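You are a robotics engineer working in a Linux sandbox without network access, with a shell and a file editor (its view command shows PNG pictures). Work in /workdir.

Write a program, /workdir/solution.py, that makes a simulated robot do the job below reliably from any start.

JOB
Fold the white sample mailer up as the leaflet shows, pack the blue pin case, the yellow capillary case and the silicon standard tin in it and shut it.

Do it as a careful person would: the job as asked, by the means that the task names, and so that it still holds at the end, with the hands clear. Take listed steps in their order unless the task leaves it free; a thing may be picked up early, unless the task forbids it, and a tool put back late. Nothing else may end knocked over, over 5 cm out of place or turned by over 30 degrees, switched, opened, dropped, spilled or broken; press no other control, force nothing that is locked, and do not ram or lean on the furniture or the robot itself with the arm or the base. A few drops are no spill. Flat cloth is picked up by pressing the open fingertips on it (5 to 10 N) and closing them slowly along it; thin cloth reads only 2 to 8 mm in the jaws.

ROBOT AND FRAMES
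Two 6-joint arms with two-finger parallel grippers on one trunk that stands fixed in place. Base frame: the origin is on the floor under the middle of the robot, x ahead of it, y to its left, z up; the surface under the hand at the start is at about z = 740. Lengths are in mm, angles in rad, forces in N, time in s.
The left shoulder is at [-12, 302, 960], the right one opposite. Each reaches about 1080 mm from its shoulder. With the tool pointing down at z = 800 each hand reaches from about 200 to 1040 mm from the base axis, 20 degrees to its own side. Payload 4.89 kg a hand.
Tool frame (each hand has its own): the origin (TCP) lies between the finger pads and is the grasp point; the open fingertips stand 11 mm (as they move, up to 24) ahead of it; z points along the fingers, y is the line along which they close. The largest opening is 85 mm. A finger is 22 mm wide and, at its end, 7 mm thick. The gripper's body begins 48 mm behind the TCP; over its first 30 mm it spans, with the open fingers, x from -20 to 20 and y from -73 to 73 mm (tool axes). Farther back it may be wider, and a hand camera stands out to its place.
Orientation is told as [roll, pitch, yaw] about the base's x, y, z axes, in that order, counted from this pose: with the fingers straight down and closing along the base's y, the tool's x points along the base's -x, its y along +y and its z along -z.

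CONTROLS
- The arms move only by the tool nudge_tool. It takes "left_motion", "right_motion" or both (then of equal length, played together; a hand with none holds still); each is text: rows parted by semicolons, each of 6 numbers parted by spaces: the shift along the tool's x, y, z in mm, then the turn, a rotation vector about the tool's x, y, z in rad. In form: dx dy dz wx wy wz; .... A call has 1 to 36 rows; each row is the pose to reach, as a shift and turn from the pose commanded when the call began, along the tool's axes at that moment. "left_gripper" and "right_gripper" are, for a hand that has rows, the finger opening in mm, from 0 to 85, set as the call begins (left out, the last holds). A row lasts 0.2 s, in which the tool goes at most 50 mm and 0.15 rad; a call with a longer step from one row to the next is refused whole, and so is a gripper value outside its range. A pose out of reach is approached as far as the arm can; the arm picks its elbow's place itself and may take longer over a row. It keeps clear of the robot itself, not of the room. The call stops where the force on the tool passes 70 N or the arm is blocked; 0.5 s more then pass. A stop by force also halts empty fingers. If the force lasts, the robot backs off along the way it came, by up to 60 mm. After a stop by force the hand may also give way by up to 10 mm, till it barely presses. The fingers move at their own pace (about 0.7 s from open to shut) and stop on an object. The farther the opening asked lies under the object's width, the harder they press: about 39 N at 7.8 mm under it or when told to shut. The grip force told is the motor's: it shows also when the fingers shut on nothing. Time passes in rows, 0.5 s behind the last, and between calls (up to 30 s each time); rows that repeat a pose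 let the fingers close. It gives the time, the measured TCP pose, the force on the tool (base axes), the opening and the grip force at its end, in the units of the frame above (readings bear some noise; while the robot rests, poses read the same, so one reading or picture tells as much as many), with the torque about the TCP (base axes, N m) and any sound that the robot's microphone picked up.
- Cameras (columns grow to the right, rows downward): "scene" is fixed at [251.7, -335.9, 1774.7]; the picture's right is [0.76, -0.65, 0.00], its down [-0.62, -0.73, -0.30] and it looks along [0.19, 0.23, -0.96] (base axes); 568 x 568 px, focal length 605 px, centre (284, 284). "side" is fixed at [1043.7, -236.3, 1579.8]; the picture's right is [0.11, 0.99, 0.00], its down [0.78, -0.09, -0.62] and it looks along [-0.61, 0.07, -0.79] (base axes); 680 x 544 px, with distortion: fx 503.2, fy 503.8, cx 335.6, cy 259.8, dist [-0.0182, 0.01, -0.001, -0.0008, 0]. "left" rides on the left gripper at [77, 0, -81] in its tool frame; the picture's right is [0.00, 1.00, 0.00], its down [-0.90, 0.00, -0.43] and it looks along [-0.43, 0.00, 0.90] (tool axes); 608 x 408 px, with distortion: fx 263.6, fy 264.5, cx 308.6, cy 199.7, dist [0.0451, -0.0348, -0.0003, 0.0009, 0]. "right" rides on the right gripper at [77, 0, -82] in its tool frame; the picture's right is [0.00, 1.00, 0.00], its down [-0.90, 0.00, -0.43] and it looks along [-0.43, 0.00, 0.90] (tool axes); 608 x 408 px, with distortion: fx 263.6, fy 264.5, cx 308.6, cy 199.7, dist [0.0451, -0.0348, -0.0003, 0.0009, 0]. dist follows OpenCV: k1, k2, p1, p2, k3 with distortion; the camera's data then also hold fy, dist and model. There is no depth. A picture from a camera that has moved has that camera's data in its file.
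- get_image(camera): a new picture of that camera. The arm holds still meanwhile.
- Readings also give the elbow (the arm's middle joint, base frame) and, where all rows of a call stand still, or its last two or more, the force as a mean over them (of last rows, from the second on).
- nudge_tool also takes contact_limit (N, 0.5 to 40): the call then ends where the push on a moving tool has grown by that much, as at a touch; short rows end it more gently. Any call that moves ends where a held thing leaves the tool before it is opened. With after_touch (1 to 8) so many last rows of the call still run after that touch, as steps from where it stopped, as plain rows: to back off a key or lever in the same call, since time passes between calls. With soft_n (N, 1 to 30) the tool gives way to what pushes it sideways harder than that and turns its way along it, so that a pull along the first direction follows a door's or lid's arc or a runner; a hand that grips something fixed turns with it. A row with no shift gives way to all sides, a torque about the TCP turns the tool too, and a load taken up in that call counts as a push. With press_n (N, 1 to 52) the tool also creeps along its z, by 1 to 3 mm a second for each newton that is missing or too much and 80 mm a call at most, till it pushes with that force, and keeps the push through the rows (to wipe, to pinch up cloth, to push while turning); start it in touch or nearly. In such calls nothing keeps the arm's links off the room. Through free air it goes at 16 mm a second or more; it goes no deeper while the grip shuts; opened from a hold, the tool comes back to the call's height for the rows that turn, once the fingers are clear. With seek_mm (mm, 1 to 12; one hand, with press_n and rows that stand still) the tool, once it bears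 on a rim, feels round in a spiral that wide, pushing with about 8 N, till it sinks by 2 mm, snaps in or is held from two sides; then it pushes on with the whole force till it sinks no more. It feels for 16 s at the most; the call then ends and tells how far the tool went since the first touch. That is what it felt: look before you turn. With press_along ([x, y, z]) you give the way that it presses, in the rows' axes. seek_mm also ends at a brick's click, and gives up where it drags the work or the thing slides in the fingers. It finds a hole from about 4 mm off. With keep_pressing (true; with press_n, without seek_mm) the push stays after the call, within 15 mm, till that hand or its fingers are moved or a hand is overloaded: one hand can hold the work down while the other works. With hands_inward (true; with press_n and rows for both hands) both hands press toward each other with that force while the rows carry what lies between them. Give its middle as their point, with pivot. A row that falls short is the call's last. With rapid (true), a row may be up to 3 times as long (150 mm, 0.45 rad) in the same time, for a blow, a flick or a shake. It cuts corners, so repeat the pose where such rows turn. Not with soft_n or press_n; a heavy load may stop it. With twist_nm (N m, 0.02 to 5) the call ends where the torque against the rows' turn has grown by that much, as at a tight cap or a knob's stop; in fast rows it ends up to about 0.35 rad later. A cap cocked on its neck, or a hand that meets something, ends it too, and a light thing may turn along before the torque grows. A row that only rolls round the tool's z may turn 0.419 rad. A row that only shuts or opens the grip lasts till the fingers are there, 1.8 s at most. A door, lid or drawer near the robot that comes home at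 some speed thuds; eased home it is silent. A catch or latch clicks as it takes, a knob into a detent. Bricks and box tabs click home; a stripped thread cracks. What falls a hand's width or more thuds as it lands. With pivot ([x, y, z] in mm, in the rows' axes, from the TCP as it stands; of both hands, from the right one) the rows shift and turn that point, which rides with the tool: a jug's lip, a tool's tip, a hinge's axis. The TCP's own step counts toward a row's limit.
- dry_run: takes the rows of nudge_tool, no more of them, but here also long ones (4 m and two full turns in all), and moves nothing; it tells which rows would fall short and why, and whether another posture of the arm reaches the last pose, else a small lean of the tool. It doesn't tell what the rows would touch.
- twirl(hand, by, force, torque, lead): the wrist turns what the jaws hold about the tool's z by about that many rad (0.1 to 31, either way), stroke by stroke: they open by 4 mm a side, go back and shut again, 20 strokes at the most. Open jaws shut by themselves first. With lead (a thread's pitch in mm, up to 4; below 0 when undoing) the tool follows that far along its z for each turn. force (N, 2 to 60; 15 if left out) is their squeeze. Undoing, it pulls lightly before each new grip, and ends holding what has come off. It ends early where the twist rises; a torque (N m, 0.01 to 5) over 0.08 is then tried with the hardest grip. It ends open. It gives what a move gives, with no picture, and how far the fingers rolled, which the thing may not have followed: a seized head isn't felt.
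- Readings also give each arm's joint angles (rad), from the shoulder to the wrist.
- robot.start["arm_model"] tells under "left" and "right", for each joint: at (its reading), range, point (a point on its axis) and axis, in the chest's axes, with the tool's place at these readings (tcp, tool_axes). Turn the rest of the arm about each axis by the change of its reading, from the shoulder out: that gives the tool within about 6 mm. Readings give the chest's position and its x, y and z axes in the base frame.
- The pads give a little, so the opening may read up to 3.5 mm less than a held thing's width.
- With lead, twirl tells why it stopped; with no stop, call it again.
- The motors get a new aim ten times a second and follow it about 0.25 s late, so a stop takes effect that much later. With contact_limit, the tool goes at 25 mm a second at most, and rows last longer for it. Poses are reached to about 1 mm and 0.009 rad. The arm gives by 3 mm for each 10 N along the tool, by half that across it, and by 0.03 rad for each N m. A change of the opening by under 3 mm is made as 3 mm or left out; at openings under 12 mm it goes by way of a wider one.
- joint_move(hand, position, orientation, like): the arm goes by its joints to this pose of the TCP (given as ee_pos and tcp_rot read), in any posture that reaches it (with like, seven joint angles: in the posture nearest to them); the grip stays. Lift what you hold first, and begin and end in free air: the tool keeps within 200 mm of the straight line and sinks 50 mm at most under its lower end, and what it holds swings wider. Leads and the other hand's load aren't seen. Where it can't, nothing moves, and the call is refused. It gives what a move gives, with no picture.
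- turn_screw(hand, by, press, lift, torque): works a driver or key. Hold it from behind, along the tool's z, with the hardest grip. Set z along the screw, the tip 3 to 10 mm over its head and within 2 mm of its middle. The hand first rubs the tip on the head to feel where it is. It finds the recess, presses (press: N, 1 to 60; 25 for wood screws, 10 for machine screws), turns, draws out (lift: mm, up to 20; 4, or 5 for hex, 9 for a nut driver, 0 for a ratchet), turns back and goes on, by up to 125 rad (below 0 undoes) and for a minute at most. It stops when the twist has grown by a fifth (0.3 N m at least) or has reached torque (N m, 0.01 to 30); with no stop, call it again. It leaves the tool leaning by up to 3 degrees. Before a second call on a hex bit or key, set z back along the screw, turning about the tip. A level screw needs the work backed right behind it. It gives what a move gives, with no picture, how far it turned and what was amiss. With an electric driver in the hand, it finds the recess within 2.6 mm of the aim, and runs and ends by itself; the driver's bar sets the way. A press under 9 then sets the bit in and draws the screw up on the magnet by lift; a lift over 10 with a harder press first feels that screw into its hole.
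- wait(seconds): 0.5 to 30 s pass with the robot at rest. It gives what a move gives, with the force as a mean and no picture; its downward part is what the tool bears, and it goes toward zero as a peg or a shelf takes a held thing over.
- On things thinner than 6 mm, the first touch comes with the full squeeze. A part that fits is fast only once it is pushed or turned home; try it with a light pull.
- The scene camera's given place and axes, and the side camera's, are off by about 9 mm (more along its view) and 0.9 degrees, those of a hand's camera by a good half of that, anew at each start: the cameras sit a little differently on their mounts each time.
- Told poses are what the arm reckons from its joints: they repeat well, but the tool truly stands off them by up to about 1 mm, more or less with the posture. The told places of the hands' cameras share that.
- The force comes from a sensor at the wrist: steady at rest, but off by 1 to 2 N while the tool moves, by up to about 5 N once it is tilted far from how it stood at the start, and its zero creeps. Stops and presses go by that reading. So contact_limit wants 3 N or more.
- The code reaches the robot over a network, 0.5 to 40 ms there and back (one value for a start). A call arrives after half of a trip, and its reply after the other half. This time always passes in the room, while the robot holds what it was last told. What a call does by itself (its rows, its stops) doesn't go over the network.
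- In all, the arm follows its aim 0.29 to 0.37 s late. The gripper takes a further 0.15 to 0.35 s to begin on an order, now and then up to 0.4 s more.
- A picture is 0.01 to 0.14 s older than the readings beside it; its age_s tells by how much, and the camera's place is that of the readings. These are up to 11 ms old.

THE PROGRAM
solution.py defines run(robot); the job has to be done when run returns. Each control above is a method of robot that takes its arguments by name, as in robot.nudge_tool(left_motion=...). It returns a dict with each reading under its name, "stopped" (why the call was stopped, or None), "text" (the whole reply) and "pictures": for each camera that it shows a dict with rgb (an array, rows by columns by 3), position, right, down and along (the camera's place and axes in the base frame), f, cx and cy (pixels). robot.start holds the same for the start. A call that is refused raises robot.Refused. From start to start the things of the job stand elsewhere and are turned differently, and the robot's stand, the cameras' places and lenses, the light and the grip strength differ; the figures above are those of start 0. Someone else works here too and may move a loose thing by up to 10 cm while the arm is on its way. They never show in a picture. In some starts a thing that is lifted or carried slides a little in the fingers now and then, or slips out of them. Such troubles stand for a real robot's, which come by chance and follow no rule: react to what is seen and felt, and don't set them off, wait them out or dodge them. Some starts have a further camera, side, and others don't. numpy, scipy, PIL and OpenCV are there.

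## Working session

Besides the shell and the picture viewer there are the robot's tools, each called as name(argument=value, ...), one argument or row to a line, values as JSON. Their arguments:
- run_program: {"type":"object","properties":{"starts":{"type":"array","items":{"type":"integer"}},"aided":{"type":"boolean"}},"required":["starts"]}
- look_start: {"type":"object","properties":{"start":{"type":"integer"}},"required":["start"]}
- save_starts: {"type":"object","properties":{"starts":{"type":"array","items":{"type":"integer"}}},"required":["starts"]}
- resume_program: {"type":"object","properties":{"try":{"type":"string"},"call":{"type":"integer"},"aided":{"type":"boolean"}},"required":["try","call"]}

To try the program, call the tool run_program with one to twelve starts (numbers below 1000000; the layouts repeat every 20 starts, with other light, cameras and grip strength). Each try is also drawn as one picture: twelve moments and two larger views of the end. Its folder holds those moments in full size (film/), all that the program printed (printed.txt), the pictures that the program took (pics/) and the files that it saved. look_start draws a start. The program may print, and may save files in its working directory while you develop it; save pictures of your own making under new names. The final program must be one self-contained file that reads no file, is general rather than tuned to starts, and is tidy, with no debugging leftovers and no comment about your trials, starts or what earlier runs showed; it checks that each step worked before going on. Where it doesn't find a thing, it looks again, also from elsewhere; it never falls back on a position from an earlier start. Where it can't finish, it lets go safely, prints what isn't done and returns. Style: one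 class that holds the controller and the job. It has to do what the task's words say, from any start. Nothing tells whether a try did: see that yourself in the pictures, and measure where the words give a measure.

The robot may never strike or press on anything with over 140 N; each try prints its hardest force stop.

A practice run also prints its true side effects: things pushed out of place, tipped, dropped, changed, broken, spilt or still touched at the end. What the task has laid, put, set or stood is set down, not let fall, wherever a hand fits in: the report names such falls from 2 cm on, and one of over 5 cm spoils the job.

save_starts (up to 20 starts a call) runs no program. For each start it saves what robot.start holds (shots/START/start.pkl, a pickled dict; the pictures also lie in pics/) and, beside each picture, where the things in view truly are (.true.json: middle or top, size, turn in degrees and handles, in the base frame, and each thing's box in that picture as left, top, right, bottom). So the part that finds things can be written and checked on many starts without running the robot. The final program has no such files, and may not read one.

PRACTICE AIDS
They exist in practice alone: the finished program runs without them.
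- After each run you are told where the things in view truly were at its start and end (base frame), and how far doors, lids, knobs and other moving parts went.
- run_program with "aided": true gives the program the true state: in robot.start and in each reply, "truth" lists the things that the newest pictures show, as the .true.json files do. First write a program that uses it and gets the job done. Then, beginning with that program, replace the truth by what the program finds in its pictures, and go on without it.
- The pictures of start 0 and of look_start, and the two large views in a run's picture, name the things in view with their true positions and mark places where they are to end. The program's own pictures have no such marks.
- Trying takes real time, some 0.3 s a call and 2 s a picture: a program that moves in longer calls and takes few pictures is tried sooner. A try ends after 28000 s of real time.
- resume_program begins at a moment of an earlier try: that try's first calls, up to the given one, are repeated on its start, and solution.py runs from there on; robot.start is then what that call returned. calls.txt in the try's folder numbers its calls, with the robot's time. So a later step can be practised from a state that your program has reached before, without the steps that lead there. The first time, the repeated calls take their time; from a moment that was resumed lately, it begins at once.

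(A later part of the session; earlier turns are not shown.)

run_program(
  starts=[3,14,32],
  aided=true,
)

```text
start 3: the program ran to its end; ended at 33 s after 19 calls; force stops 0; side effects: mailer is still touched; picture: runs/013_start3/film.png
truly, at the start (base frame, mm): white sample mailer middle [375.0, -70.0, 741.0], turned -89.0 degrees; blue pin case middle [504.0, -357.0, 756.0], turned 71.0 degrees; white sample mailer inside top [379.0, -70.0, 743.0], turned -89.0 degrees; yellow capillary case middle [580.0, -383.0, 756.0], turned 71.0 degrees; silicon standard tin middle [472.0, 236.0, 756.0], turned 180.0 degrees; lint-free cloth middle [616.0, -648.0, 851.0], its own corners [[711.0, -712.0, 851.0], [681.0, -558.0, 852.0], [526.0, -586.0, 853.0], [557.0, -740.0, 851.0]], 100% lying open; sponge middle [810.0, -650.0, 866.0]; dispatch board middle [547.0, -372.0, 744.0], turned 71.0 degrees; white sample mailer left lid wing middle [542.0, 35.0, 741.0], turned to 0.0 degrees (shut 90.0, open 0.0); white sample mailer lid middle [545.0, -67.0, 741.0], turned to -0.0 degrees (shut 90.0, open 0.0); white sample mailer left back ear middle [457.0, 39.0, 741.0], turned to 0.0 degrees (shut 90.0, open 0.0); mailer leaflet middle [766.0, -88.0, 873.0], turned -89.0 degrees; white sample mailer tuck flap middle [625.0, -66.0, 741.0], turned to -0.0 degrees (shut 90.0, open 0.0); white sample mailer back wall middle [461.0, -69.0, 741.0], turned to -0.0 degrees (shut 90.0, open 0.0); white sample mailer left outer wall middle [373.0, 52.0, 741.0], turned to -0.0 degrees (shut 90.0, open 0.0); sponge middle [920.0, -650.0, 866.0]
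truly, at the end (base frame, mm): white sample mailer middle [378.0, -71.0, 741.0], turned -88.0 degrees; blue pin case middle [504.0, -357.0, 756.0], turned 71.0 degrees; white sample mailer inside top [382.0, -71.0, 743.0], turned -88.0 degrees; yellow capillary case middle [580.0, -383.0, 756.0], turned 71.0 degrees; silicon standard tin middle [472.0, 236.0, 756.0], turned 180.0 degrees; white sample mailer back wall middle [464.0, -69.0, 741.0], turned to 0.0 degrees (shut 90.0, open 0.0); white sample mailer front wall middle [294.0, -73.0, 750.0], turned to 14.1 degrees (shut 90.0, open 0.0); white sample mailer right front ear middle [298.0, -181.0, 749.0], turned to 0.0 degrees (shut 90.0, open 0.0); white sample mailer right back ear middle [465.0, -176.0, 742.0], turned to 0.0 degrees (shut 90.0, open 0.0); white sample mailer right outer wall middle [382.0, -194.0, 742.0], turned to 0.0 degrees (shut 90.0, open 0.0); white sample mailer left back ear middle [460.0, 39.0, 742.0], turned to 0.1 degrees (shut 90.0, open 0.0); white sample mailer lid middle [548.0, -67.0, 741.0], turned to -0.0 degrees (shut 90.0, open 0.0); white sample mailer left outer wall middle [375.0, 51.0, 742.0], turned to 0.1 degrees (shut 90.0, open 0.0); white sample mailer left front ear middle [292.0, 34.0, 749.0], turned to 0.0 degrees (shut 90.0, open 0.0); white sample mailer right wall top middle [383.0, -231.0, 742.0], turned to 0.0 degrees (shut 90.0, open 0.0); white sample mailer right lid wing middle [550.0, -168.0, 742.0], turned to 0.0 degrees (shut 90.0, open 0.0)
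truly, parts that move: white sample mailer left lid wing turns from 90 (shut) to 0 (open) degrees: 0 at the start, 0 to 0 on the way, 0 at the end; white sample mailer lid turns from 90 (shut) to 0 (open) degrees: -0 at the start, -0 to -0 on the way, -0 at the end; white sample mailer left back ear turns from 90 (shut) to 0 (open) degrees: 0 at the start, 0 to 0.1 on the way, 0.1 at the end; white sample mailer tuck flap turns from 90 (shut) to 0 (open) degrees: -0 at the start, -0 to -0 on the way, -0 at the end; white sample mailer back wall turns from 90 (shut) to 0 (open) degrees: -0 at the start, -0 to -0 on the way, 0 at the end; white sample mailer left outer wall turns from 90 (shut) to 0 (open) degrees: -0 at the start, -0 to 0.1 on the way, 0.1 at the end; white sample mailer front wall turns from 90 (shut) to 0 (open) degrees: 0 at the start, 0 to 39 on the way, 14.1 at the end; white sample mailer right back ear turns from 90 (shut) to 0 (open) degrees: 0 at the start, 0 to 0 on the way, 0 at the end
l p [409.0, -79.8, 757.4] F [-8.8, 4.6, 35.4] T [0.31, -0.07, -0.14] w 85.7
r p [253.5, -101.6, 766.0] F [-5.4, -1.4, 0.9] T [-0.03, -0.05, -0.05] w 0.0 l p [410.9, -80.8, 757.1] F [-3.7, 1.1, 33.7] T [0.51, -0.19, -0.13] w 86.0
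13 r p [256.0, -101.7, 779.3] F [-7.9, -2.1, -1.1] T [-0.04, 0.1, -0.1] w 0.0
26 r p [261.8, -101.8, 794.3] F [-9.3, -0.8, 0.1] T [0.02, 0.08, -0.06] w 0.0
39 r p [271.0, -101.7, 808.0] F [-7.9, -0.2, 1.6] T [0.0, 0.1, -0.05] w 0.0
 t=16 [378.0, -71.0, 741.0] -88.0 0 {'front wall': 39.0} n 11
released t=17 [378.0, -71.0, 741.0] -88.0 0 {'front wall': 14.1} n 11
r p [350.3, -93.2, 791.8] F [0.0, 0.0, -0.3] T [-0.04, -0.01, 0.04] w 0.0
r p [350.2, -93.2, 791.8] F [-0.1, 0.0, -0.1] T [-0.02, -0.01, 0.04] w 0.0
 t=31 [378.0, -71.0, 741.0] -88.0 0 {'front wall': 14.1} n 11
r p [276.5, -96.8, 804.0] F [0.4, 0.2, -0.2] T [-0.05, 0.07, 0.04] w 0.0
  back t=33 [378.0, -71.0, 741.0] -88.0 0 {'front wall': 14.1} n 11

start 14: the program ran to its end; ended at 33 s after 19 calls; force stops 0; side effects: mailer is still touched; picture: runs/013_start14/film.png
truly, at the start (base frame, mm): white sample mailer middle [479.0, -8.0, 742.0], turned -88.0 degrees; blue pin case middle [658.0, -265.0, 756.0], turned -70.0 degrees; white sample mailer inside top [483.0, -8.0, 743.0], turned -88.0 degrees; yellow capillary case middle [583.0, -292.0, 756.0], turned -70.0 degrees; silicon standard tin middle [572.0, 364.0, 756.0], turned 114.0 degrees; white sample mailer left back ear middle [560.0, 102.0, 742.0], turned to 0.0 degrees (shut 90.0, open 0.0); white sample mailer left wall top middle [475.0, 152.0, 742.0], turned to -0.0 degrees (shut 90.0, open 0.0); white sample mailer left outer wall middle [476.0, 114.0, 742.0], turned to 0.0 degrees (shut 90.0, open 0.0); white sample mailer left inner wall middle [474.0, 188.0, 742.0], turned to -0.0 degrees (shut 90.0, open 0.0); dispatch board middle [616.0, -280.0, 744.0], turned -70.0 degrees; white sample mailer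 left lid wing middle [645.0, 99.0, 742.0], turned to 0.0 degrees (shut 90.0, open 0.0); white sample mailer back wall middle [565.0, -6.0, 742.0], turned to 0.0 degrees (shut 90.0, open 0.0); white sample mailer left front ear middle [392.0, 97.0, 741.0], turned to -0.0 degrees (shut 90.0, open 0.0); white sample mailer lid middle [649.0, -3.0, 741.0], turned to -0.0 degrees (shut 90.0, open 0.0); white sample mailer right inner wall middle [485.0, -204.0, 742.0], turned to -0.0 degrees (shut 90.0, open 0.0); white sample mailer right back ear middle [567.0, -113.0, 742.0], turned to -0.0 degrees (shut 90.0, open 0.0)
truly, at the end (base frame, mm): white sample mailer middle [483.0, -8.0, 741.0], turned -88.0 degrees; blue pin case middle [659.0, -265.0, 756.0], turned -70.0 degrees; white sample mailer inside top [487.0, -8.0, 743.0], turned -88.0 degrees; yellow capillary case middle [584.0, -292.0, 756.0], turned -70.0 degrees; silicon standard tin middle [572.0, 364.0, 756.0], turned 114.0 degrees; white sample mailer back wall middle [568.0, -6.0, 741.0], turned to 0.0 degrees (shut 90.0, open 0.0); white sample mailer front wall middle [424.0, -10.0, 774.0], turned to 77.6 degrees (shut 90.0, open 0.0); white sample mailer right front ear middle [427.0, -118.0, 773.0], turned to 0.0 degrees (shut 90.0, open 0.0); white sample mailer right back ear middle [570.0, -114.0, 742.0], turned to 0.0 degrees (shut 90.0, open 0.0); white sample mailer right outer wall middle [486.0, -131.0, 742.0], turned to 0.1 degrees (shut 90.0, open 0.0); white sample mailer left back ear middle [564.0, 102.0, 742.0], turned to 0.0 degrees (shut 90.0, open 0.0); white sample mailer left outer wall middle [479.0, 114.0, 742.0], turned to 0.0 degrees (shut 90.0, open 0.0); white sample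 mailer lid middle [652.0, -3.0, 742.0], turned to 0.0 degrees (shut 90.0, open 0.0); white sample mailer left front ear middle [421.0, 98.0, 773.0], turned to 0.0 degrees (shut 90.0, open 0.0); white sample mailer right wall top middle [487.0, -168.0, 742.0], turned to 0.0 degrees (shut 90.0, open 0.0); white sample mailer right lid wing middle [654.0, -105.0, 742.0], turned to 0.0 degrees (shut 90.0, open 0.0)
truly, parts that move: white sample mailer left back ear turns from 90 (shut) to 0 (open) degrees: 0 at the start, 0 to 0 on the way, 0 at the end; white sample mailer left wall top turns from 90 (shut) to 0 (open) degrees: -0 at the start, -0 to -0 on the way, -0 at the end; white sample mailer left outer wall turns from 90 (shut) to 0 (open) degrees: 0 at the start, 0 to 0 on the way, 0 at the end; white sample mailer left inner wall turns from 90 (shut) to 0 (open) degrees: -0 at the start, -0 to -0 on the way, -0 at the end; white sample mailer left lid wing turns from 90 (shut) to 0 (open) degrees: 0 at the start, 0 to 0 on the way, 0 at the end; white sample mailer back wall turns from 90 (shut) to 0 (open) degrees: 0 at the start, 0 to 0 on the way, 0 at the end; white sample mailer left front ear turns from 90 (shut) to 0 (open) degrees: -0 at the start, -0 to -0 on the way, 0 at the end; white sample mailer lid turns from 90 (shut) to 0 (open) degrees: -0 at the start, -0 to -0 on the way, 0 at the end
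l p [512.6, -17.2, 757.0] F [-7.8, 5.4, 35.5] T [-0.07, 0.17, 0.01] w 85.6
r p [357.2, -41.3, 765.9] F [-6.9, -2.5, 1.1] T [0.01, 0.13, -0.05] w 0.0 l p [513.9, -18.0, 757.1] F [-3.9, 3.3, 35.0] T [0.03, 0.14, -0.02] w 86.1
13 r p [359.1, -41.2, 779.6] F [-7.6, -1.6, -1.9] T [0.06, 0.13, -0.08] w 0.0
26 r p [365.1, -41.3, 794.8] F [-9.8, -0.1, 0.4] T [0.11, 0.2, -0.05] w 0.0
39 r p [374.2, -40.8, 807.7] F [-7.8, -0.3, 1.6] T [0.06, 0.2, -0.03] w 0.0
 t=16 [481.0, -8.0, 741.0] -88.0 0 {'front wall': 38.9} n 11
released t=17 [481.0, -8.0, 741.0] -88.0 0 {'front wall': 14.1} n 11
r p [448.0, -29.0, 797.3] F [-1.4, -1.0, 3.3] T [0.04, 0.04, -0.04] w 0.0
r p [447.8, -28.9, 797.4] F [-1.3, -1.0, 2.1] T [0.04, 0.02, -0.04] w 0.0
 t=31 [483.0, -8.0, 741.0] -88.0 0 {'front wall': 131.9} n 11
r p [374.4, -31.7, 798.8] F [0.7, 0.0, 0.4] T [0.07, 0.1, -0.02] w 0.0
  back t=33 [483.0, -8.0, 741.0] -88.0 0 {'front wall': 77.6} n 11

start 32: the program ran to its end; ended at 33 s after 19 calls; force stops 0; side effects: mailer is still touched; picture: runs/013_start32/film.png
truly, at the start (base frame, mm): white sample mailer middle [466.0, 17.0, 741.0], turned -90.0 degrees; blue pin case middle [616.0, -293.0, 756.0], turned -92.0 degrees; white sample mailer inside top [470.0, 17.0, 743.0], turned -90.0 degrees; yellow capillary case middle [536.0, -290.0, 756.0], turned -92.0 degrees; silicon standard tin middle [590.0, 328.0, 756.0], turned 141.0 degrees; white sample mailer left lid wing middle [634.0, 120.0, 741.0], turned to 0.0 degrees (shut 90.0, open 0.0); standards board middle [597.0, 336.0, 744.0], turned 141.0 degrees; dispatch board middle [571.0, -291.0, 744.0], turned -92.0 degrees; white sample mailer left back ear middle [549.0, 125.0, 741.0], turned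 to 0.0 degrees (shut 90.0, open 0.0); laundry basket middle [855.0, 380.0, 785.0], turned 180.0 degrees; blue lab t-shirt middle [877.0, 388.0, 788.0], its own corners (two of the hem, then the upper outer ends) [[869.0, 482.0, 748.0], [897.0, 378.0, 746.0], [748.0, 468.0, 756.0], [937.0, 458.0, 745.0]], the middle of its top edge [845.0, 277.0, 748.0], 12% lying open; mailer leaflet middle [872.0, 6.0, 873.0], turned -82.0 degrees; white sample mailer tuck flap middle [716.0, 19.0, 741.0], turned to -0.0 degrees (shut 90.0, open 0.0); white sample mailer lid middle [636.0, 18.0, 741.0], turned to -0.0 degrees (shut 90.0, open 0.0); white sample mailer right inner wall middle [468.0, -179.0, 741.0], turned to -0.0 degrees (shut 90.0, open 0.0); white sample mailer left inner wall middle [464.0, 213.0, 741.0], turned to -0.0 degrees (shut 90.0, open 0.0)
truly, at the end (base frame, mm): white sample mailer middle [472.0, 17.0, 741.0], turned -89.0 degrees; blue pin case middle [616.0, -293.0, 756.0], turned -92.0 degrees; white sample mailer inside top [476.0, 17.0, 743.0], turned -89.0 degrees; yellow capillary case middle [536.0, -290.0, 756.0], turned -92.0 degrees; silicon standard tin middle [590.0, 328.0, 756.0], turned 141.0 degrees; white sample mailer back wall middle [558.0, 18.0, 742.0], turned to 0.0 degrees (shut 90.0, open 0.0); white sample mailer front wall middle [413.0, 16.0, 774.0], turned to 77.3 degrees (shut 90.0, open 0.0); white sample mailer right front ear middle [415.0, -92.0, 773.0], turned to 0.0 degrees (shut 90.0, open 0.0); white sample mailer right back ear middle [558.0, -90.0, 742.0], turned to 0.1 degrees (shut 90.0, open 0.0); white sample mailer right outer wall middle [474.0, -106.0, 742.0], turned to 0.1 degrees (shut 90.0, open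 0.0); white sample mailer left back ear middle [554.0, 126.0, 742.0], turned to 0.2 degrees (shut 90.0, open 0.0); white sample mailer lid middle [641.0, 19.0, 742.0], turned to -0.0 degrees (shut 90.0, open 0.0); white sample mailer left outer wall middle [470.0, 139.0, 742.0], turned to 0.2 degrees (shut 90.0, open 0.0); white sample mailer left front ear middle [412.0, 123.0, 773.0], turned to 0.0 degrees (shut 90.0, open 0.0); white sample mailer right wall top middle [475.0, -143.0, 742.0], turned to -0.0 degrees (shut 90.0, open 0.0); white sample mailer right lid wing middle [643.0, -83.0, 742.0], turned to 0.0 degrees (shut 90.0, open 0.0)
truly, parts that move: white sample mailer left lid wing turns from 90 (shut) to 0 (open) degrees: 0 at the start, 0 to 0 on the way, 0 at the end; white sample mailer left back ear turns from 90 (shut) to 0 (open) degrees: 0 at the start, 0 to 0.2 on the way, 0.2 at the end; white sample mailer tuck flap turns from 90 (shut) to 0 (open) degrees: -0 at the start, -0 to -0 on the way, -0 at the end; white sample mailer lid turns from 90 (shut) to 0 (open) degrees: -0 at the start, -0 to -0 on the way, -0 at the end; white sample mailer right inner wall turns from 90 (shut) to 0 (open) degrees: -0 at the start, -0 to -0 on the way, -0 at the end; white sample mailer left inner wall turns from 90 (shut) to 0 (open) degrees: -0 at the start, -0 to -0 on the way, -0 at the end; white sample mailer back wall turns from 90 (shut) to 0 (open) degrees: -0 at the start, -0 to -0 on the way, 0 at the end; white sample mailer front wall turns from 90 (shut) to 0 (open) degrees: 0 at the start, 0 to 131.4 on the way, 77.3 at the end
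l p [499.4, 6.6, 756.7] F [-9.8, 4.8, 37.1] T [0.04, -0.14, -0.01] w 85.5
r p [343.0, -12.6, 766.2] F [-6.1, -0.8, 0.5] T [-0.06, 0.03, -0.06] w 0.0 l p [500.3, 6.2, 756.7] F [-6.4, 2.2, 32.8] T [0.15, -0.17, -0.07] w 85.5
13 r p [346.1, -13.2, 779.2] F [-6.0, -1.4, -1.9] T [-0.11, 0.1, -0.09] w 0.0
26 r p [352.1, -13.0, 794.2] F [-10.4, -2.7, 0.6] T [-0.12, 0.18, -0.1] w 0.0
39 r p [361.0, -12.6, 808.0] F [-7.0, -1.3, 0.8] T [-0.1, 0.07, -0.08] w 0.0
 t=16 [469.0, 17.0, 741.0] -89.0 0 {'front wall': 38.0} n 11
released t=17 [469.0, 17.0, 741.0] -89.0 0 {'front wall': 13.6} n 11
r p [436.1, -3.6, 796.9] F [-3.3, -0.8, 2.2] T [-0.04, -0.02, -0.03] w 0.0
r p [436.1, -3.6, 796.9] F [-2.5, 0.0, 2.1] T [-0.02, -0.08, -0.02] w 0.0
 t=31 [472.0, 17.0, 741.0] -89.0 0 {'front wall': 131.4} n 11
r p [361.9, -4.9, 797.9] F [-0.2, 0.2, 0.6] T [-0.02, 0.02, -0.01] w 0.0
  back t=33 [472.0, 17.0, 741.0] -89.0 0 {'front wall': 77.3} n 11
```

```bash
cd /workdir; ls -la --time-style=full-iso runs | tail -3; for d in runs/01[345]*; do echo $d; cat $d/printed.txt; done
```

```text
drwxr-xr-x  4 agent agent 4096 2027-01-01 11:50:44.519222071 +0000 013_start14
drwxr-xr-x  4 agent agent 4096 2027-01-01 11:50:34.551221651 +0000 013_start3
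drwxr-xr-x  4 agent agent 4096 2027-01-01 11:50:33.243221596 +0000 013_start32
runs/013_start14
l p [512.6, -17.2, 757.0] F [-7.8, 5.4, 35.5] T [-0.07, 0.17, 0.01] w 85.6
r p [357.2, -41.3, 765.9] F [-6.9, -2.5, 1.1] T [0.01, 0.13, -0.05] w 0.0 l p [513.9, -18.0, 757.1] F [-3.9, 3.3, 35.0] T [0.03, 0.14, -0.02] w 86.1
13 r p [359.1, -41.2, 779.6] F [-7.6, -1.6, -1.9] T [0.06, 0.13, -0.08] w 0.0
26 r p [365.1, -41.3, 794.8] F [-9.8, -0.1, 0.4] T [0.11, 0.2, -0.05] w 0.0
39 r p [374.2, -40.8, 807.7] F [-7.8, -0.3, 1.6] T [0.06, 0.2, -0.03] w 0.0
 t=16 [481.0, -8.0, 741.0] -88.0 0 {'front wall': 38.9} n 11
released t=17 [481.0, -8.0, 741.0] -88.0 0 {'front wall': 14.1} n 11
r p [448.0, -29.0, 797.3] F [-1.4, -1.0, 3.3] T [0.04, 0.04, -0.04] w 0.0
r p [447.8, -28.9, 797.4] F [-1.3, -1.0, 2.1] T [0.04, 0.02, -0.04] w 0.0
 t=31 [483.0, -8.0, 741.0] -88.0 0 {'front wall': 131.9} n 11
r p [374.4, -31.7, 798.8] F [0.7, 0.0, 0.4] T [0.07, 0.1, -0.02] w 0.0
  back t=33 [483.0, -8.0, 741.0] -88.0 0 {'front wall': 77.6} n 11
runs/013_start3
l p [409.0, -79.8, 757.4] F [-8.8, 4.6, 35.4] T [0.31, -0.07, -0.14] w 85.7
r p [253.5, -101.6, 766.0] F [-5.4, -1.4, 0.9] T [-0.03, -0.05, -0.05] w 0.0 l p [410.9, -80.8, 757.1] F [-3.7, 1.1, 33.7] T [0.51, -0.19, -0.13] w 86.0
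13 r p [256.0, -101.7, 779.3] F [-7.9, -2.1, -1.1] T [-0.04, 0.1, -0.1] w 0.0
26 r p [261.8, -101.8, 794.3] F [-9.3, -0.8, 0.1] T [0.02, 0.08, -0.06] w 0.0
39 r p [271.0, -101.7, 808.0] F [-7.9, -0.2, 1.6] T [0.0, 0.1, -0.05] w 0.0
 t=16 [378.0, -71.0, 741.0] -88.0 0 {'front wall': 39.0} n 11
released t=17 [378.0, -71.0, 741.0] -88.0 0 {'front wall': 14.1} n 11
r p [350.3, -93.2, 791.8] F [0.0, 0.0, -0.3] T [-0.04, -0.01, 0.04] w 0.0
r p [350.2, -93.2, 791.8] F [-0.1, 0.0, -0.1] T [-0.02, -0.01, 0.04] w 0.0
 t=31 [378.0, -71.0, 741.0] -88.0 0 {'front wall': 14.1} n 11
r p [276.5, -96.8, 804.0] F [0.4, 0.2, -0.2] T [-0.05, 0.07, 0.04] w 0.0
  back t=33 [378.0, -71.0, 741.0] -88.0 0 {'front wall': 14.1} n 11
runs/013_start32
l p [499.4, 6.6, 756.7] F [-9.8, 4.8, 37.1] T [0.04, -0.14, -0.01] w 85.5
r p [343.0, -12.6, 766.2] F [-6.1, -0.8, 0.5] T [-0.06, 0.03, -0.06] w 0.0 l p [500.3, 6.2, 756.7] F [-6.4, 2.2, 32.8] T [0.15, -0.17, -0.07] w 85.5
13 r p [346.1, -13.2, 779.2] F [-6.0, -1.4, -1.9] T [-0.11, 0.1, -0.09] w 0.0
26 r p [352.1, -13.0, 794.2] F [-10.4, -2.7, 0.6] T [-0.12, 0.18, -0.1] w 0.0
39 r p [361.0, -12.6, 808.0] F [-7.0, -1.3, 0.8] T [-0.1, 0.07, -0.08] w 0.0
 t=16 [469.0, 17.0, 741.0] -89.0 0 {'front wall': 38.0} n 11
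released t=17 [469.0, 17.0, 741.0] -89.0 0 {'front wall': 13.6} n 11
r p [436.1, -3.6, 796.9] F [-3.3, -0.8, 2.2] T [-0.04, -0.02, -0.03] w 0.0
r p [436.1, -3.6, 796.9] F [-2.5, 0.0, 2.1] T [-0.02, -0.08, -0.02] w 0.0
 t=31 [472.0, 17.0, 741.0] -89.0 0 {'front wall': 131.4} n 11
r p [361.9, -4.9, 797.9] F [-0.2, 0.2, 0.6] T [-0.02, 0.02, -0.01] w 0.0
  back t=33 [472.0, 17.0, 741.0] -89.0 0 {'front wall': 77.3} n 11
```

```bash
cd /workdir; ls; ls dev runs; cat dev/base.py; cat dev/t5.py; cat dev/tools.py
```

```text
dev
pics
runs
shots
solution.py
start0
dev:
base.py
t1.py
t2.py
t3.py
t4.py
t5.py
tools.py

runs:
002_start9
003_start12
004_start12
005_start12
006_start12
007_start12
008_start12
009_start12
010_start12
011_start12
012_start12
013_start14
013_start3
013_start32
import numpy as np, cv2, json
from scipy.spatial.transform import Rotation as Rot, Slerp
R0 = np.diag([-1.0, 1.0, -1.0])
def rpy2R(rpy): return Rot.from_euler('xyz', rpy).as_matrix() @ R0
def R2rpy(R): return Rot.from_matrix(R @ R0).as_euler('xyz')
def unit(v):
    v=np.asarray(v,float); return v/np.linalg.norm(v)
def frame(z, y):
    z=unit(z); y=np.asarray(y,float); y=unit(y-z*(y@z)); return np.column_stack([np.cross(y,z),y,z])
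class Base:
    def __init__(s, robot):
        s.r=robot; s.last=robot.start; s.cmd={}; s.n=0
        for h in ('left','right'): s.sync(h)
    def meas(s,h): return np.array(s.last[h+'_ee_pos'],float), rpy2R(s.last[h+'_tcp_rot'])
    def sync(s,h): s.cmd[h]=s.meas(h)
    def rows(s,h,poses):
        p0,Rc=s.cmd[h]; out=[]
        for p,R in poses:
            d=Rc.T@(np.asarray(p)-p0); w=Rot.from_matrix(Rc.T@R).as_rotvec()
            out.append(' '.join('%.4f'%v for v in [*d,*w]))
        return '; '.join(out)
    def play(s,paths,grip=None,**kw):
        n=max(len(v) for v in paths.values())
        paths={h:list(v)+[v[-1]]*(n-len(v)) for h,v in paths.items()}
        for i in range(0,n,36):
            a={h+'_motion':s.rows(h,v[i:i+36]) for h,v in paths.items()}
            for h,g in (grip or {}).items(): a[h+'_gripper']=g
            s.last=s.r.nudge_tool(**a,**kw)
            for h,v in paths.items():
                if s.last['stopped'] or 'press_n' in kw or 'soft_n' in kw: s.sync(h)
                else: s.cmd[h]=(np.array(v[i:i+36][-1][0],float),v[i:i+36][-1][1])
            if s.last['stopped']:
                if 'as much as was asked' not in s.last['stopped']: print('STOP',s.last['stopped'])
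                break
        return s.last
    def line(s,a,b,step=40,turn=0.13):
        (p0,Ra),(p1,Rb)=a,b; p0=np.asarray(p0,float); p1=np.asarray(p1,float)
        w=Rot.from_matrix(Ra.T@Rb).as_rotvec()
        n=max(1,int(np.ceil(max(np.linalg.norm(p1-p0)/step,np.linalg.norm(w)/turn))))
        return [(p0+(p1-p0)*t,Ra@Rot.from_rotvec(w*t).as_matrix()) for t in np.arange(1,n+1)/n]
    def go(s,h,p,R=None,grip=None,step=40,**kw):
        R=s.cmd[h][1] if R is None else R
        return s.play({h:s.line(s.cmd[h],(p,R),step)},None if grip is None else {h:grip},**kw)
    def pic(s,c):
        s.last={**s.last,**s.r.get_image(camera=c)}; return s.last['pictures'][c]
    def truth(s,cams=('scene',)):
        T={}
        for c in cams:
            s.pic(c)
            for t in s.last.get('truth',[]): T[t['name'].replace('white sample mailer','M')]=t
        s.T=T; return T
    def show(s,tag='',cams=('scene',)):
        T=s.truth(cams); m=T.get('M',{})
        print(tag,'t=%.0f'%s.last['clock'] if 'clock' in s.last else '',m.get('centre'),m.get('yaw'),m.get('tilt'),{k[2:]:v['now'] for k,v in sorted(T.items()) if 'now' in v and abs(v['now'])>0.6}, 'n',sum('now' in v for v in T.values()))
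    def st(s,h): return h[0]+' p %s F %s T %s w %.1f'%(s.last[h+'_ee_pos'],s.last[h+'_ft_force'],s.last[h+'_ft_torque'],s.last[h+'_grip_width'])
def tipoff(w): return float(np.interp(w,[0,15,30,45,60,72,85],[24.3,24.5,23.9,22.2,19.0,16.0,11.2]))
class Box:
    def __init__(s,c,ang):
        s.c=np.array([c[0],c[1],740.0]); s.ang=ang; s.R=Rot.from_euler('z',ang).as_matrix()
    def P(s,*p): return s.c+s.R@np.array(p if len(p)==3 else p[0],float)
    def pose(s,p,R,off=(0,0,24.3)):
        Rw=s.R@R; return s.P(p)-Rw@np.asarray(off,float), Rw
def Rx(d): return Rot.from_euler('x',d,degrees=True).as_matrix()
def Ry(d): return Rot.from_euler('y',d,degrees=True).as_matrix()
def Rz(d): return Rot.from_euler('z',d,degrees=True).as_matrix()
def truebox(T):
    m=T['M']; a=np.radians(m['yaw']+90)
    return Box(m['centre'],a)
def press(b,h,n=15):
    return b.play({h:[b.cmd[h]]*6},press_n=n,keep_pressing=True,press_along=list(b.cmd[h][1].T@[0,0,-1]))
def run(robot):
    b=Base(robot); B=truebox(b.truth())
    RL=Ry(30)@R0; oL=(0,0,11.2)
    RR=Rx(10)@Rz(90)@R0
    b.play({'left':b.line(b.cmd['left'],B.pose([28,-10,150],RL,oL)),'right':b.line(b.cmd['right'],B.pose([-135,-25,150],RR))},{'left':85,'right':0})
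    b.play({'left':b.line(b.cmd['left'],B.pose([28,-10,12],RL,oL)),'right':b.line(b.cmd['right'],B.pose([-135,-25,8],RR))})
    b.go('right',*B.pose([-132,-25,-5],RR),step=2,contact_limit=4)
    p,R=b.meas('right'); b.go('right',p+[0,0,0.3])
    press(b,'left',35); print(b.st('left'))
    b.play({'right':[b.cmd['right']]*6},press_n=10,press_along=list(R.T@B.R@[1,0,0])); print(b.st('right'),b.st('left'))
    for a0 in (0,13,26):
        a=np.radians(a0+6.5); p,R=b.meas('right'); b.sync('right')
        t=B.R@np.array([np.sin(a),0,np.cos(a)])*68*np.radians(13)
        b.play({'right':[(p+t*k,R) for k in np.arange(1,6)/5]},press_n=10,press_along=list(R.T@B.R@[np.cos(a),0,-np.sin(a)])); print(a0+13,b.st('right'))
    b.show(cams=('left',))
    p,R=b.meas('right'); b.go('right',p+B.R@[-35,0,10]); b.sync('right'); b.show('released',cams=('left',))
    B=truebox(b.T)
    RR=Ry(-35)@Rz(90)@R0
    off=np.array([0,0,24.3])+RR.T@(Ry(-35)@[7,0,0])
    def pose(a,r=55):
        a=np.radians(a); return B.pose([-51.5-r*np.cos(a)-1.3*np.sin(a),-20,1.2+r*np.sin(a)-1.3*np.cos(a)],RR,off)
    b.go('right',*B.pose([-130,-20,12],RR,off))
    path=[B.pose([-120,-20,13],RR,off)]+[pose(a,np.interp(a,[20,60],[64,55])) for a in np.linspace(20,135,12)]
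    b.play({'right':path+[path[-1]]*2}); print(b.st('right'))
    b.last.update(robot.wait(seconds=8)); print(b.st('right')); b.show(cams=('left',))
    b.play({'right':[pose(a) for a in np.linspace(135,50,6)]}); print(b.st('right')); b.show('  back',cams=('left',))
import numpy as np, cv2, json, glob, os
def loadpic(path):
    d=json.load(open(path.replace('.png','.json'))); d={k:(np.array(v) if isinstance(v,list) else v) for k,v in d.items()}
    d['rgb']=cv2.imread(path)[:,:,::-1].copy(); return d
def project(pic,P):
    P=np.asarray(P,float); d=P-pic['position']
    z=d@pic['along']; x=(d@pic['right'])/z; y=(d@pic['down'])/z
    if 'dist' in pic:
        k1,k2,p1,p2,k3=pic['dist']; r2=np.minimum(x*x+y*y,2.5); k=1+k1*r2+k2*r2**2+k3*r2**3
        x,y=x*k+2*p1*x*y+p2*(r2+2*x*x), y*k+p1*(r2+2*y*y)+2*p2*x*y
    return np.stack([pic['f']*x+pic['cx'],pic.get('fy',pic['f'])*y+pic['cy']],-1)
def ortho(pic,c,ang,xr,yr,z,res):
    X=np.arange(xr[1],xr[0],-res); Y=np.arange(yr[1],yr[0],-res); XX,YY=np.meshgrid(X,Y,indexing='ij')
    ca,sa=np.cos(ang),np.sin(ang)
    P=np.stack([c[0]+ca*XX-sa*YY,c[1]+sa*XX+ca*YY,XX*0+z],-1); uv=project(pic,P).astype(np.float32)
    return cv2.remap(pic['rgb'],uv[...,0],uv[...,1],cv2.INTER_CUBIC)
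```

View /workdir/start0/pics/000_scene.png

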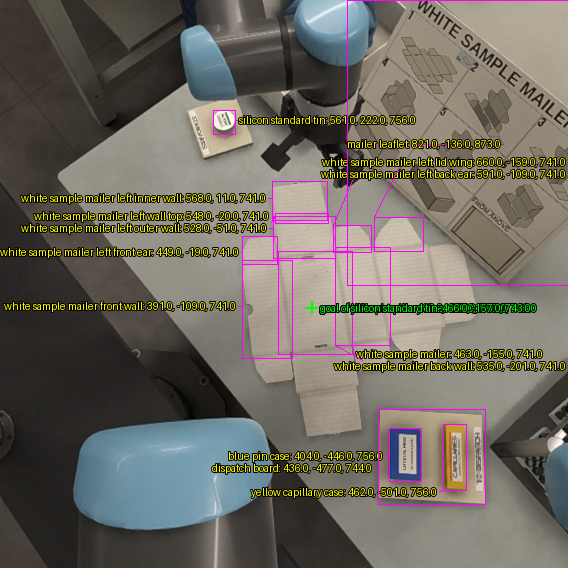

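```bash
cd /workdir; ls pics | head -50; ls runs/002_start9 runs/002_start9/pics; python3 -c "
import json
d=json.load(open('shots/12/pics/000_scene.true.json'))
print(json.dumps(d)[:5000])
"
```

```text
a.png
b.png
c.png
m0.png
m1.png
runs/002_start9:
calls.txt
film
film.png
pics
printed.txt
solution.py

runs/002_start9/pics:
000_left.json
000_left.png
000_right.json
000_right.png
000_scene.json
000_scene.png
000_side.json
000_side.png
005_left.json
005_left.png
007_left.json
007_left.png
009_left.json
009_left.png
011_left.json
011_left.png
014_left.json
014_left.png
016_left.json
016_left.png
018_left.json
018_left.png
022_left.json
022_left.png
024_left.json
024_left.png
026_left.json
026_left.png
028_left.json
028_left.png
031_left.json
031_left.png
032_scene.json
032_scene.png
033_side.json
033_side.png
{"time_s": 0.0, "things": [{"name": "white sample mailer", "centre": [466.0, 17.0, 741.0], "size": [176.0, 103.0, 3.0], "yaw": -90.0, "tilt": 0, "foot_top_z": [740.0, 743.0], "box": [201, 289, 320, 391]}, {"name": "blue pin case", "centre": [616.0, -293.0, 756.0], "size": [80.0, 50.0, 16.0], "yaw": -92.0, "tilt": 0, "foot_top_z": [748.0, 764.0], "box": [343, 164, 395, 207]}, {"name": "white sample mailer inside", "top": [470.0, 17.0, 743.0], "size": [132.0, 76.0], "yaw": -90.0}, {"name": "yellow capillary case", "centre": [536.0, -290.0, 756.0], "size": [100.0, 30.0, 16.0], "yaw": -92.0, "tilt": 0, "foot_top_z": [748.0, 764.0], "box": [362, 202, 419, 241]}, {"name": "silicon standard tin", "centre": [590.0, 328.0, 756.0], "size": [43.0, 42.0, 16.0], "yaw": 141.0, "tilt": 0, "foot_top_z": [748.0, 764.0], "box": [48, 350, 76, 376]}, {"name": "dispatch board", "centre": [571.0, -291.0, 744.0], "size": [140.0, 170.0, 8.0], "yaw": -92.0, "tilt": 0, "foot_top_z": [740.0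, 748.0], "box": [324, 155, 437, 265]}, {"name": "lint-free cloth", "centre": [716.0, -548.0, 851.0], "corners": [[626.0, -486.0, 853.0], [657.0, -640.0, 851.0], [811.0, -612.0, 851.0], [781.0, -458.0, 852.0]], "top_z": 853.0, "own_corners": [[811.0, -612.0, 851.0], [781.0, -458.0, 852.0], [626.0, -486.0, 853.0], [657.0, -640.0, 851.0]], "lies_open": 1.0, "box": [407, 0, 481, 91]}, {"name": "white sample mailer left lid wing", "centre": [634.0, 120.0, 741.0], "handles": [[643.0, 146.0, 741.0]], "moves": "turns", "axis": [1.0, 0.01, 0.0], "pivot": [633.0, 95.0, 741.0], "now": 0.0, "shut_open": [90.0, 0.0], "box": [140, 258, 188, 304]}, {"name": "white sample mailer left back ear", "centre": [549.0, 125.0, 741.0], "handles": [[545.0, 142.0, 741.0]], "moves": "turns", "axis": [1.0, 0.01, 0.0], "pivot": [552.0, 103.0, 741.0], "now": 0.0, "shut_open": [90.0, 0.0], "box": [165, 305, 202, 348]}, {"name": "standards board", "centre": [597.0, 336.0, 744.0], "size": [110.0, 100.0, 8.0], "yaw": 141.0, "tilt": 0, "foot_top_z": [740.0, 748.0], "box": [21, 327, 96, 401]}, {"name": "white sample mailer right inner wall", "centre": [468.0, -179.0, 741.0], "handles": [[468.0, -205.0, 741.0]], "moves": "turns", "axis": [-1.0, -0.01, 0.0], "pivot": [468.0, -146.0, 741.0], "now": -0.0, "shut_open": [90.0, 0.0], "box": [327, 255, 386, 317]}, {"name": "white sample mailer left inner wall", "centre": [464.0, 213.0, 741.0], "handles": [[464.0, 239.0, 741.0]], "moves": "turns", "axis": [1.0, 0.01, 0.0], "pivot": [465.0, 180.0, 741.0], "now": -0.0, "shut_open": [90.0, 0.0], "box": [129, 361, 189, 431]}, {"name": "white sample mailer left wall top", "centre": [465.0, 177.0, 741.0], "moves": "turns", "axis": [1.0, 0.01, 0.0], "pivot": [465.0, 173.0, 741.0], "now": -0.0, "shut_open": [90.0, 0.0], "box":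 [163, 360, 192, 412]}, {"name": "white sample mailer left outer wall", "centre": [465.0, 139.0, 741.0], "moves": "turns", "axis": [1.0, 0.01, 0.0], "pivot": [465.0, 105.0, 741.0], "now": -0.0, "shut_open": [90.0, 0.0], "box": [165, 338, 229, 413]}, {"name": "white sample mailer right wall top", "centre": [468.0, -143.0, 741.0], "moves": "turns", "axis": [-1.0, -0.01, 0.0], "pivot": [467.0, -139.0, 741.0], "now": -0.0, "shut_open": [90.0, 0.0], "box": [324, 270, 355, 319]}, {"name": "white sample mailer lid", "centre": [636.0, 18.0, 741.0], "moves": "turns", "axis": [0.01, -1.0, 0.0], "pivot": [586.0, 18.0, 741.0], "now": -0.0, "shut_open": [90.0, 0.0], "box": [163, 215, 265, 302]}]}
```

```bash
cd /workdir; python3 - <<'E'
import cv2,numpy as np,glob
fs=sorted(glob.glob('runs/002_start9/pics/0*_left.png'))
ims=[cv2.imread(f) for f in fs[1:13]]
ims=[cv2.resize(cv2.rotate(i,cv2.ROTATE_180),(456,306)) for i in ims]
g=np.vstack([np.hstack(ims[i:i+3]) for i in range(0,12,3)])
cv2.imwrite('pics/a.png',g)
E
```

```text
(no output)
```

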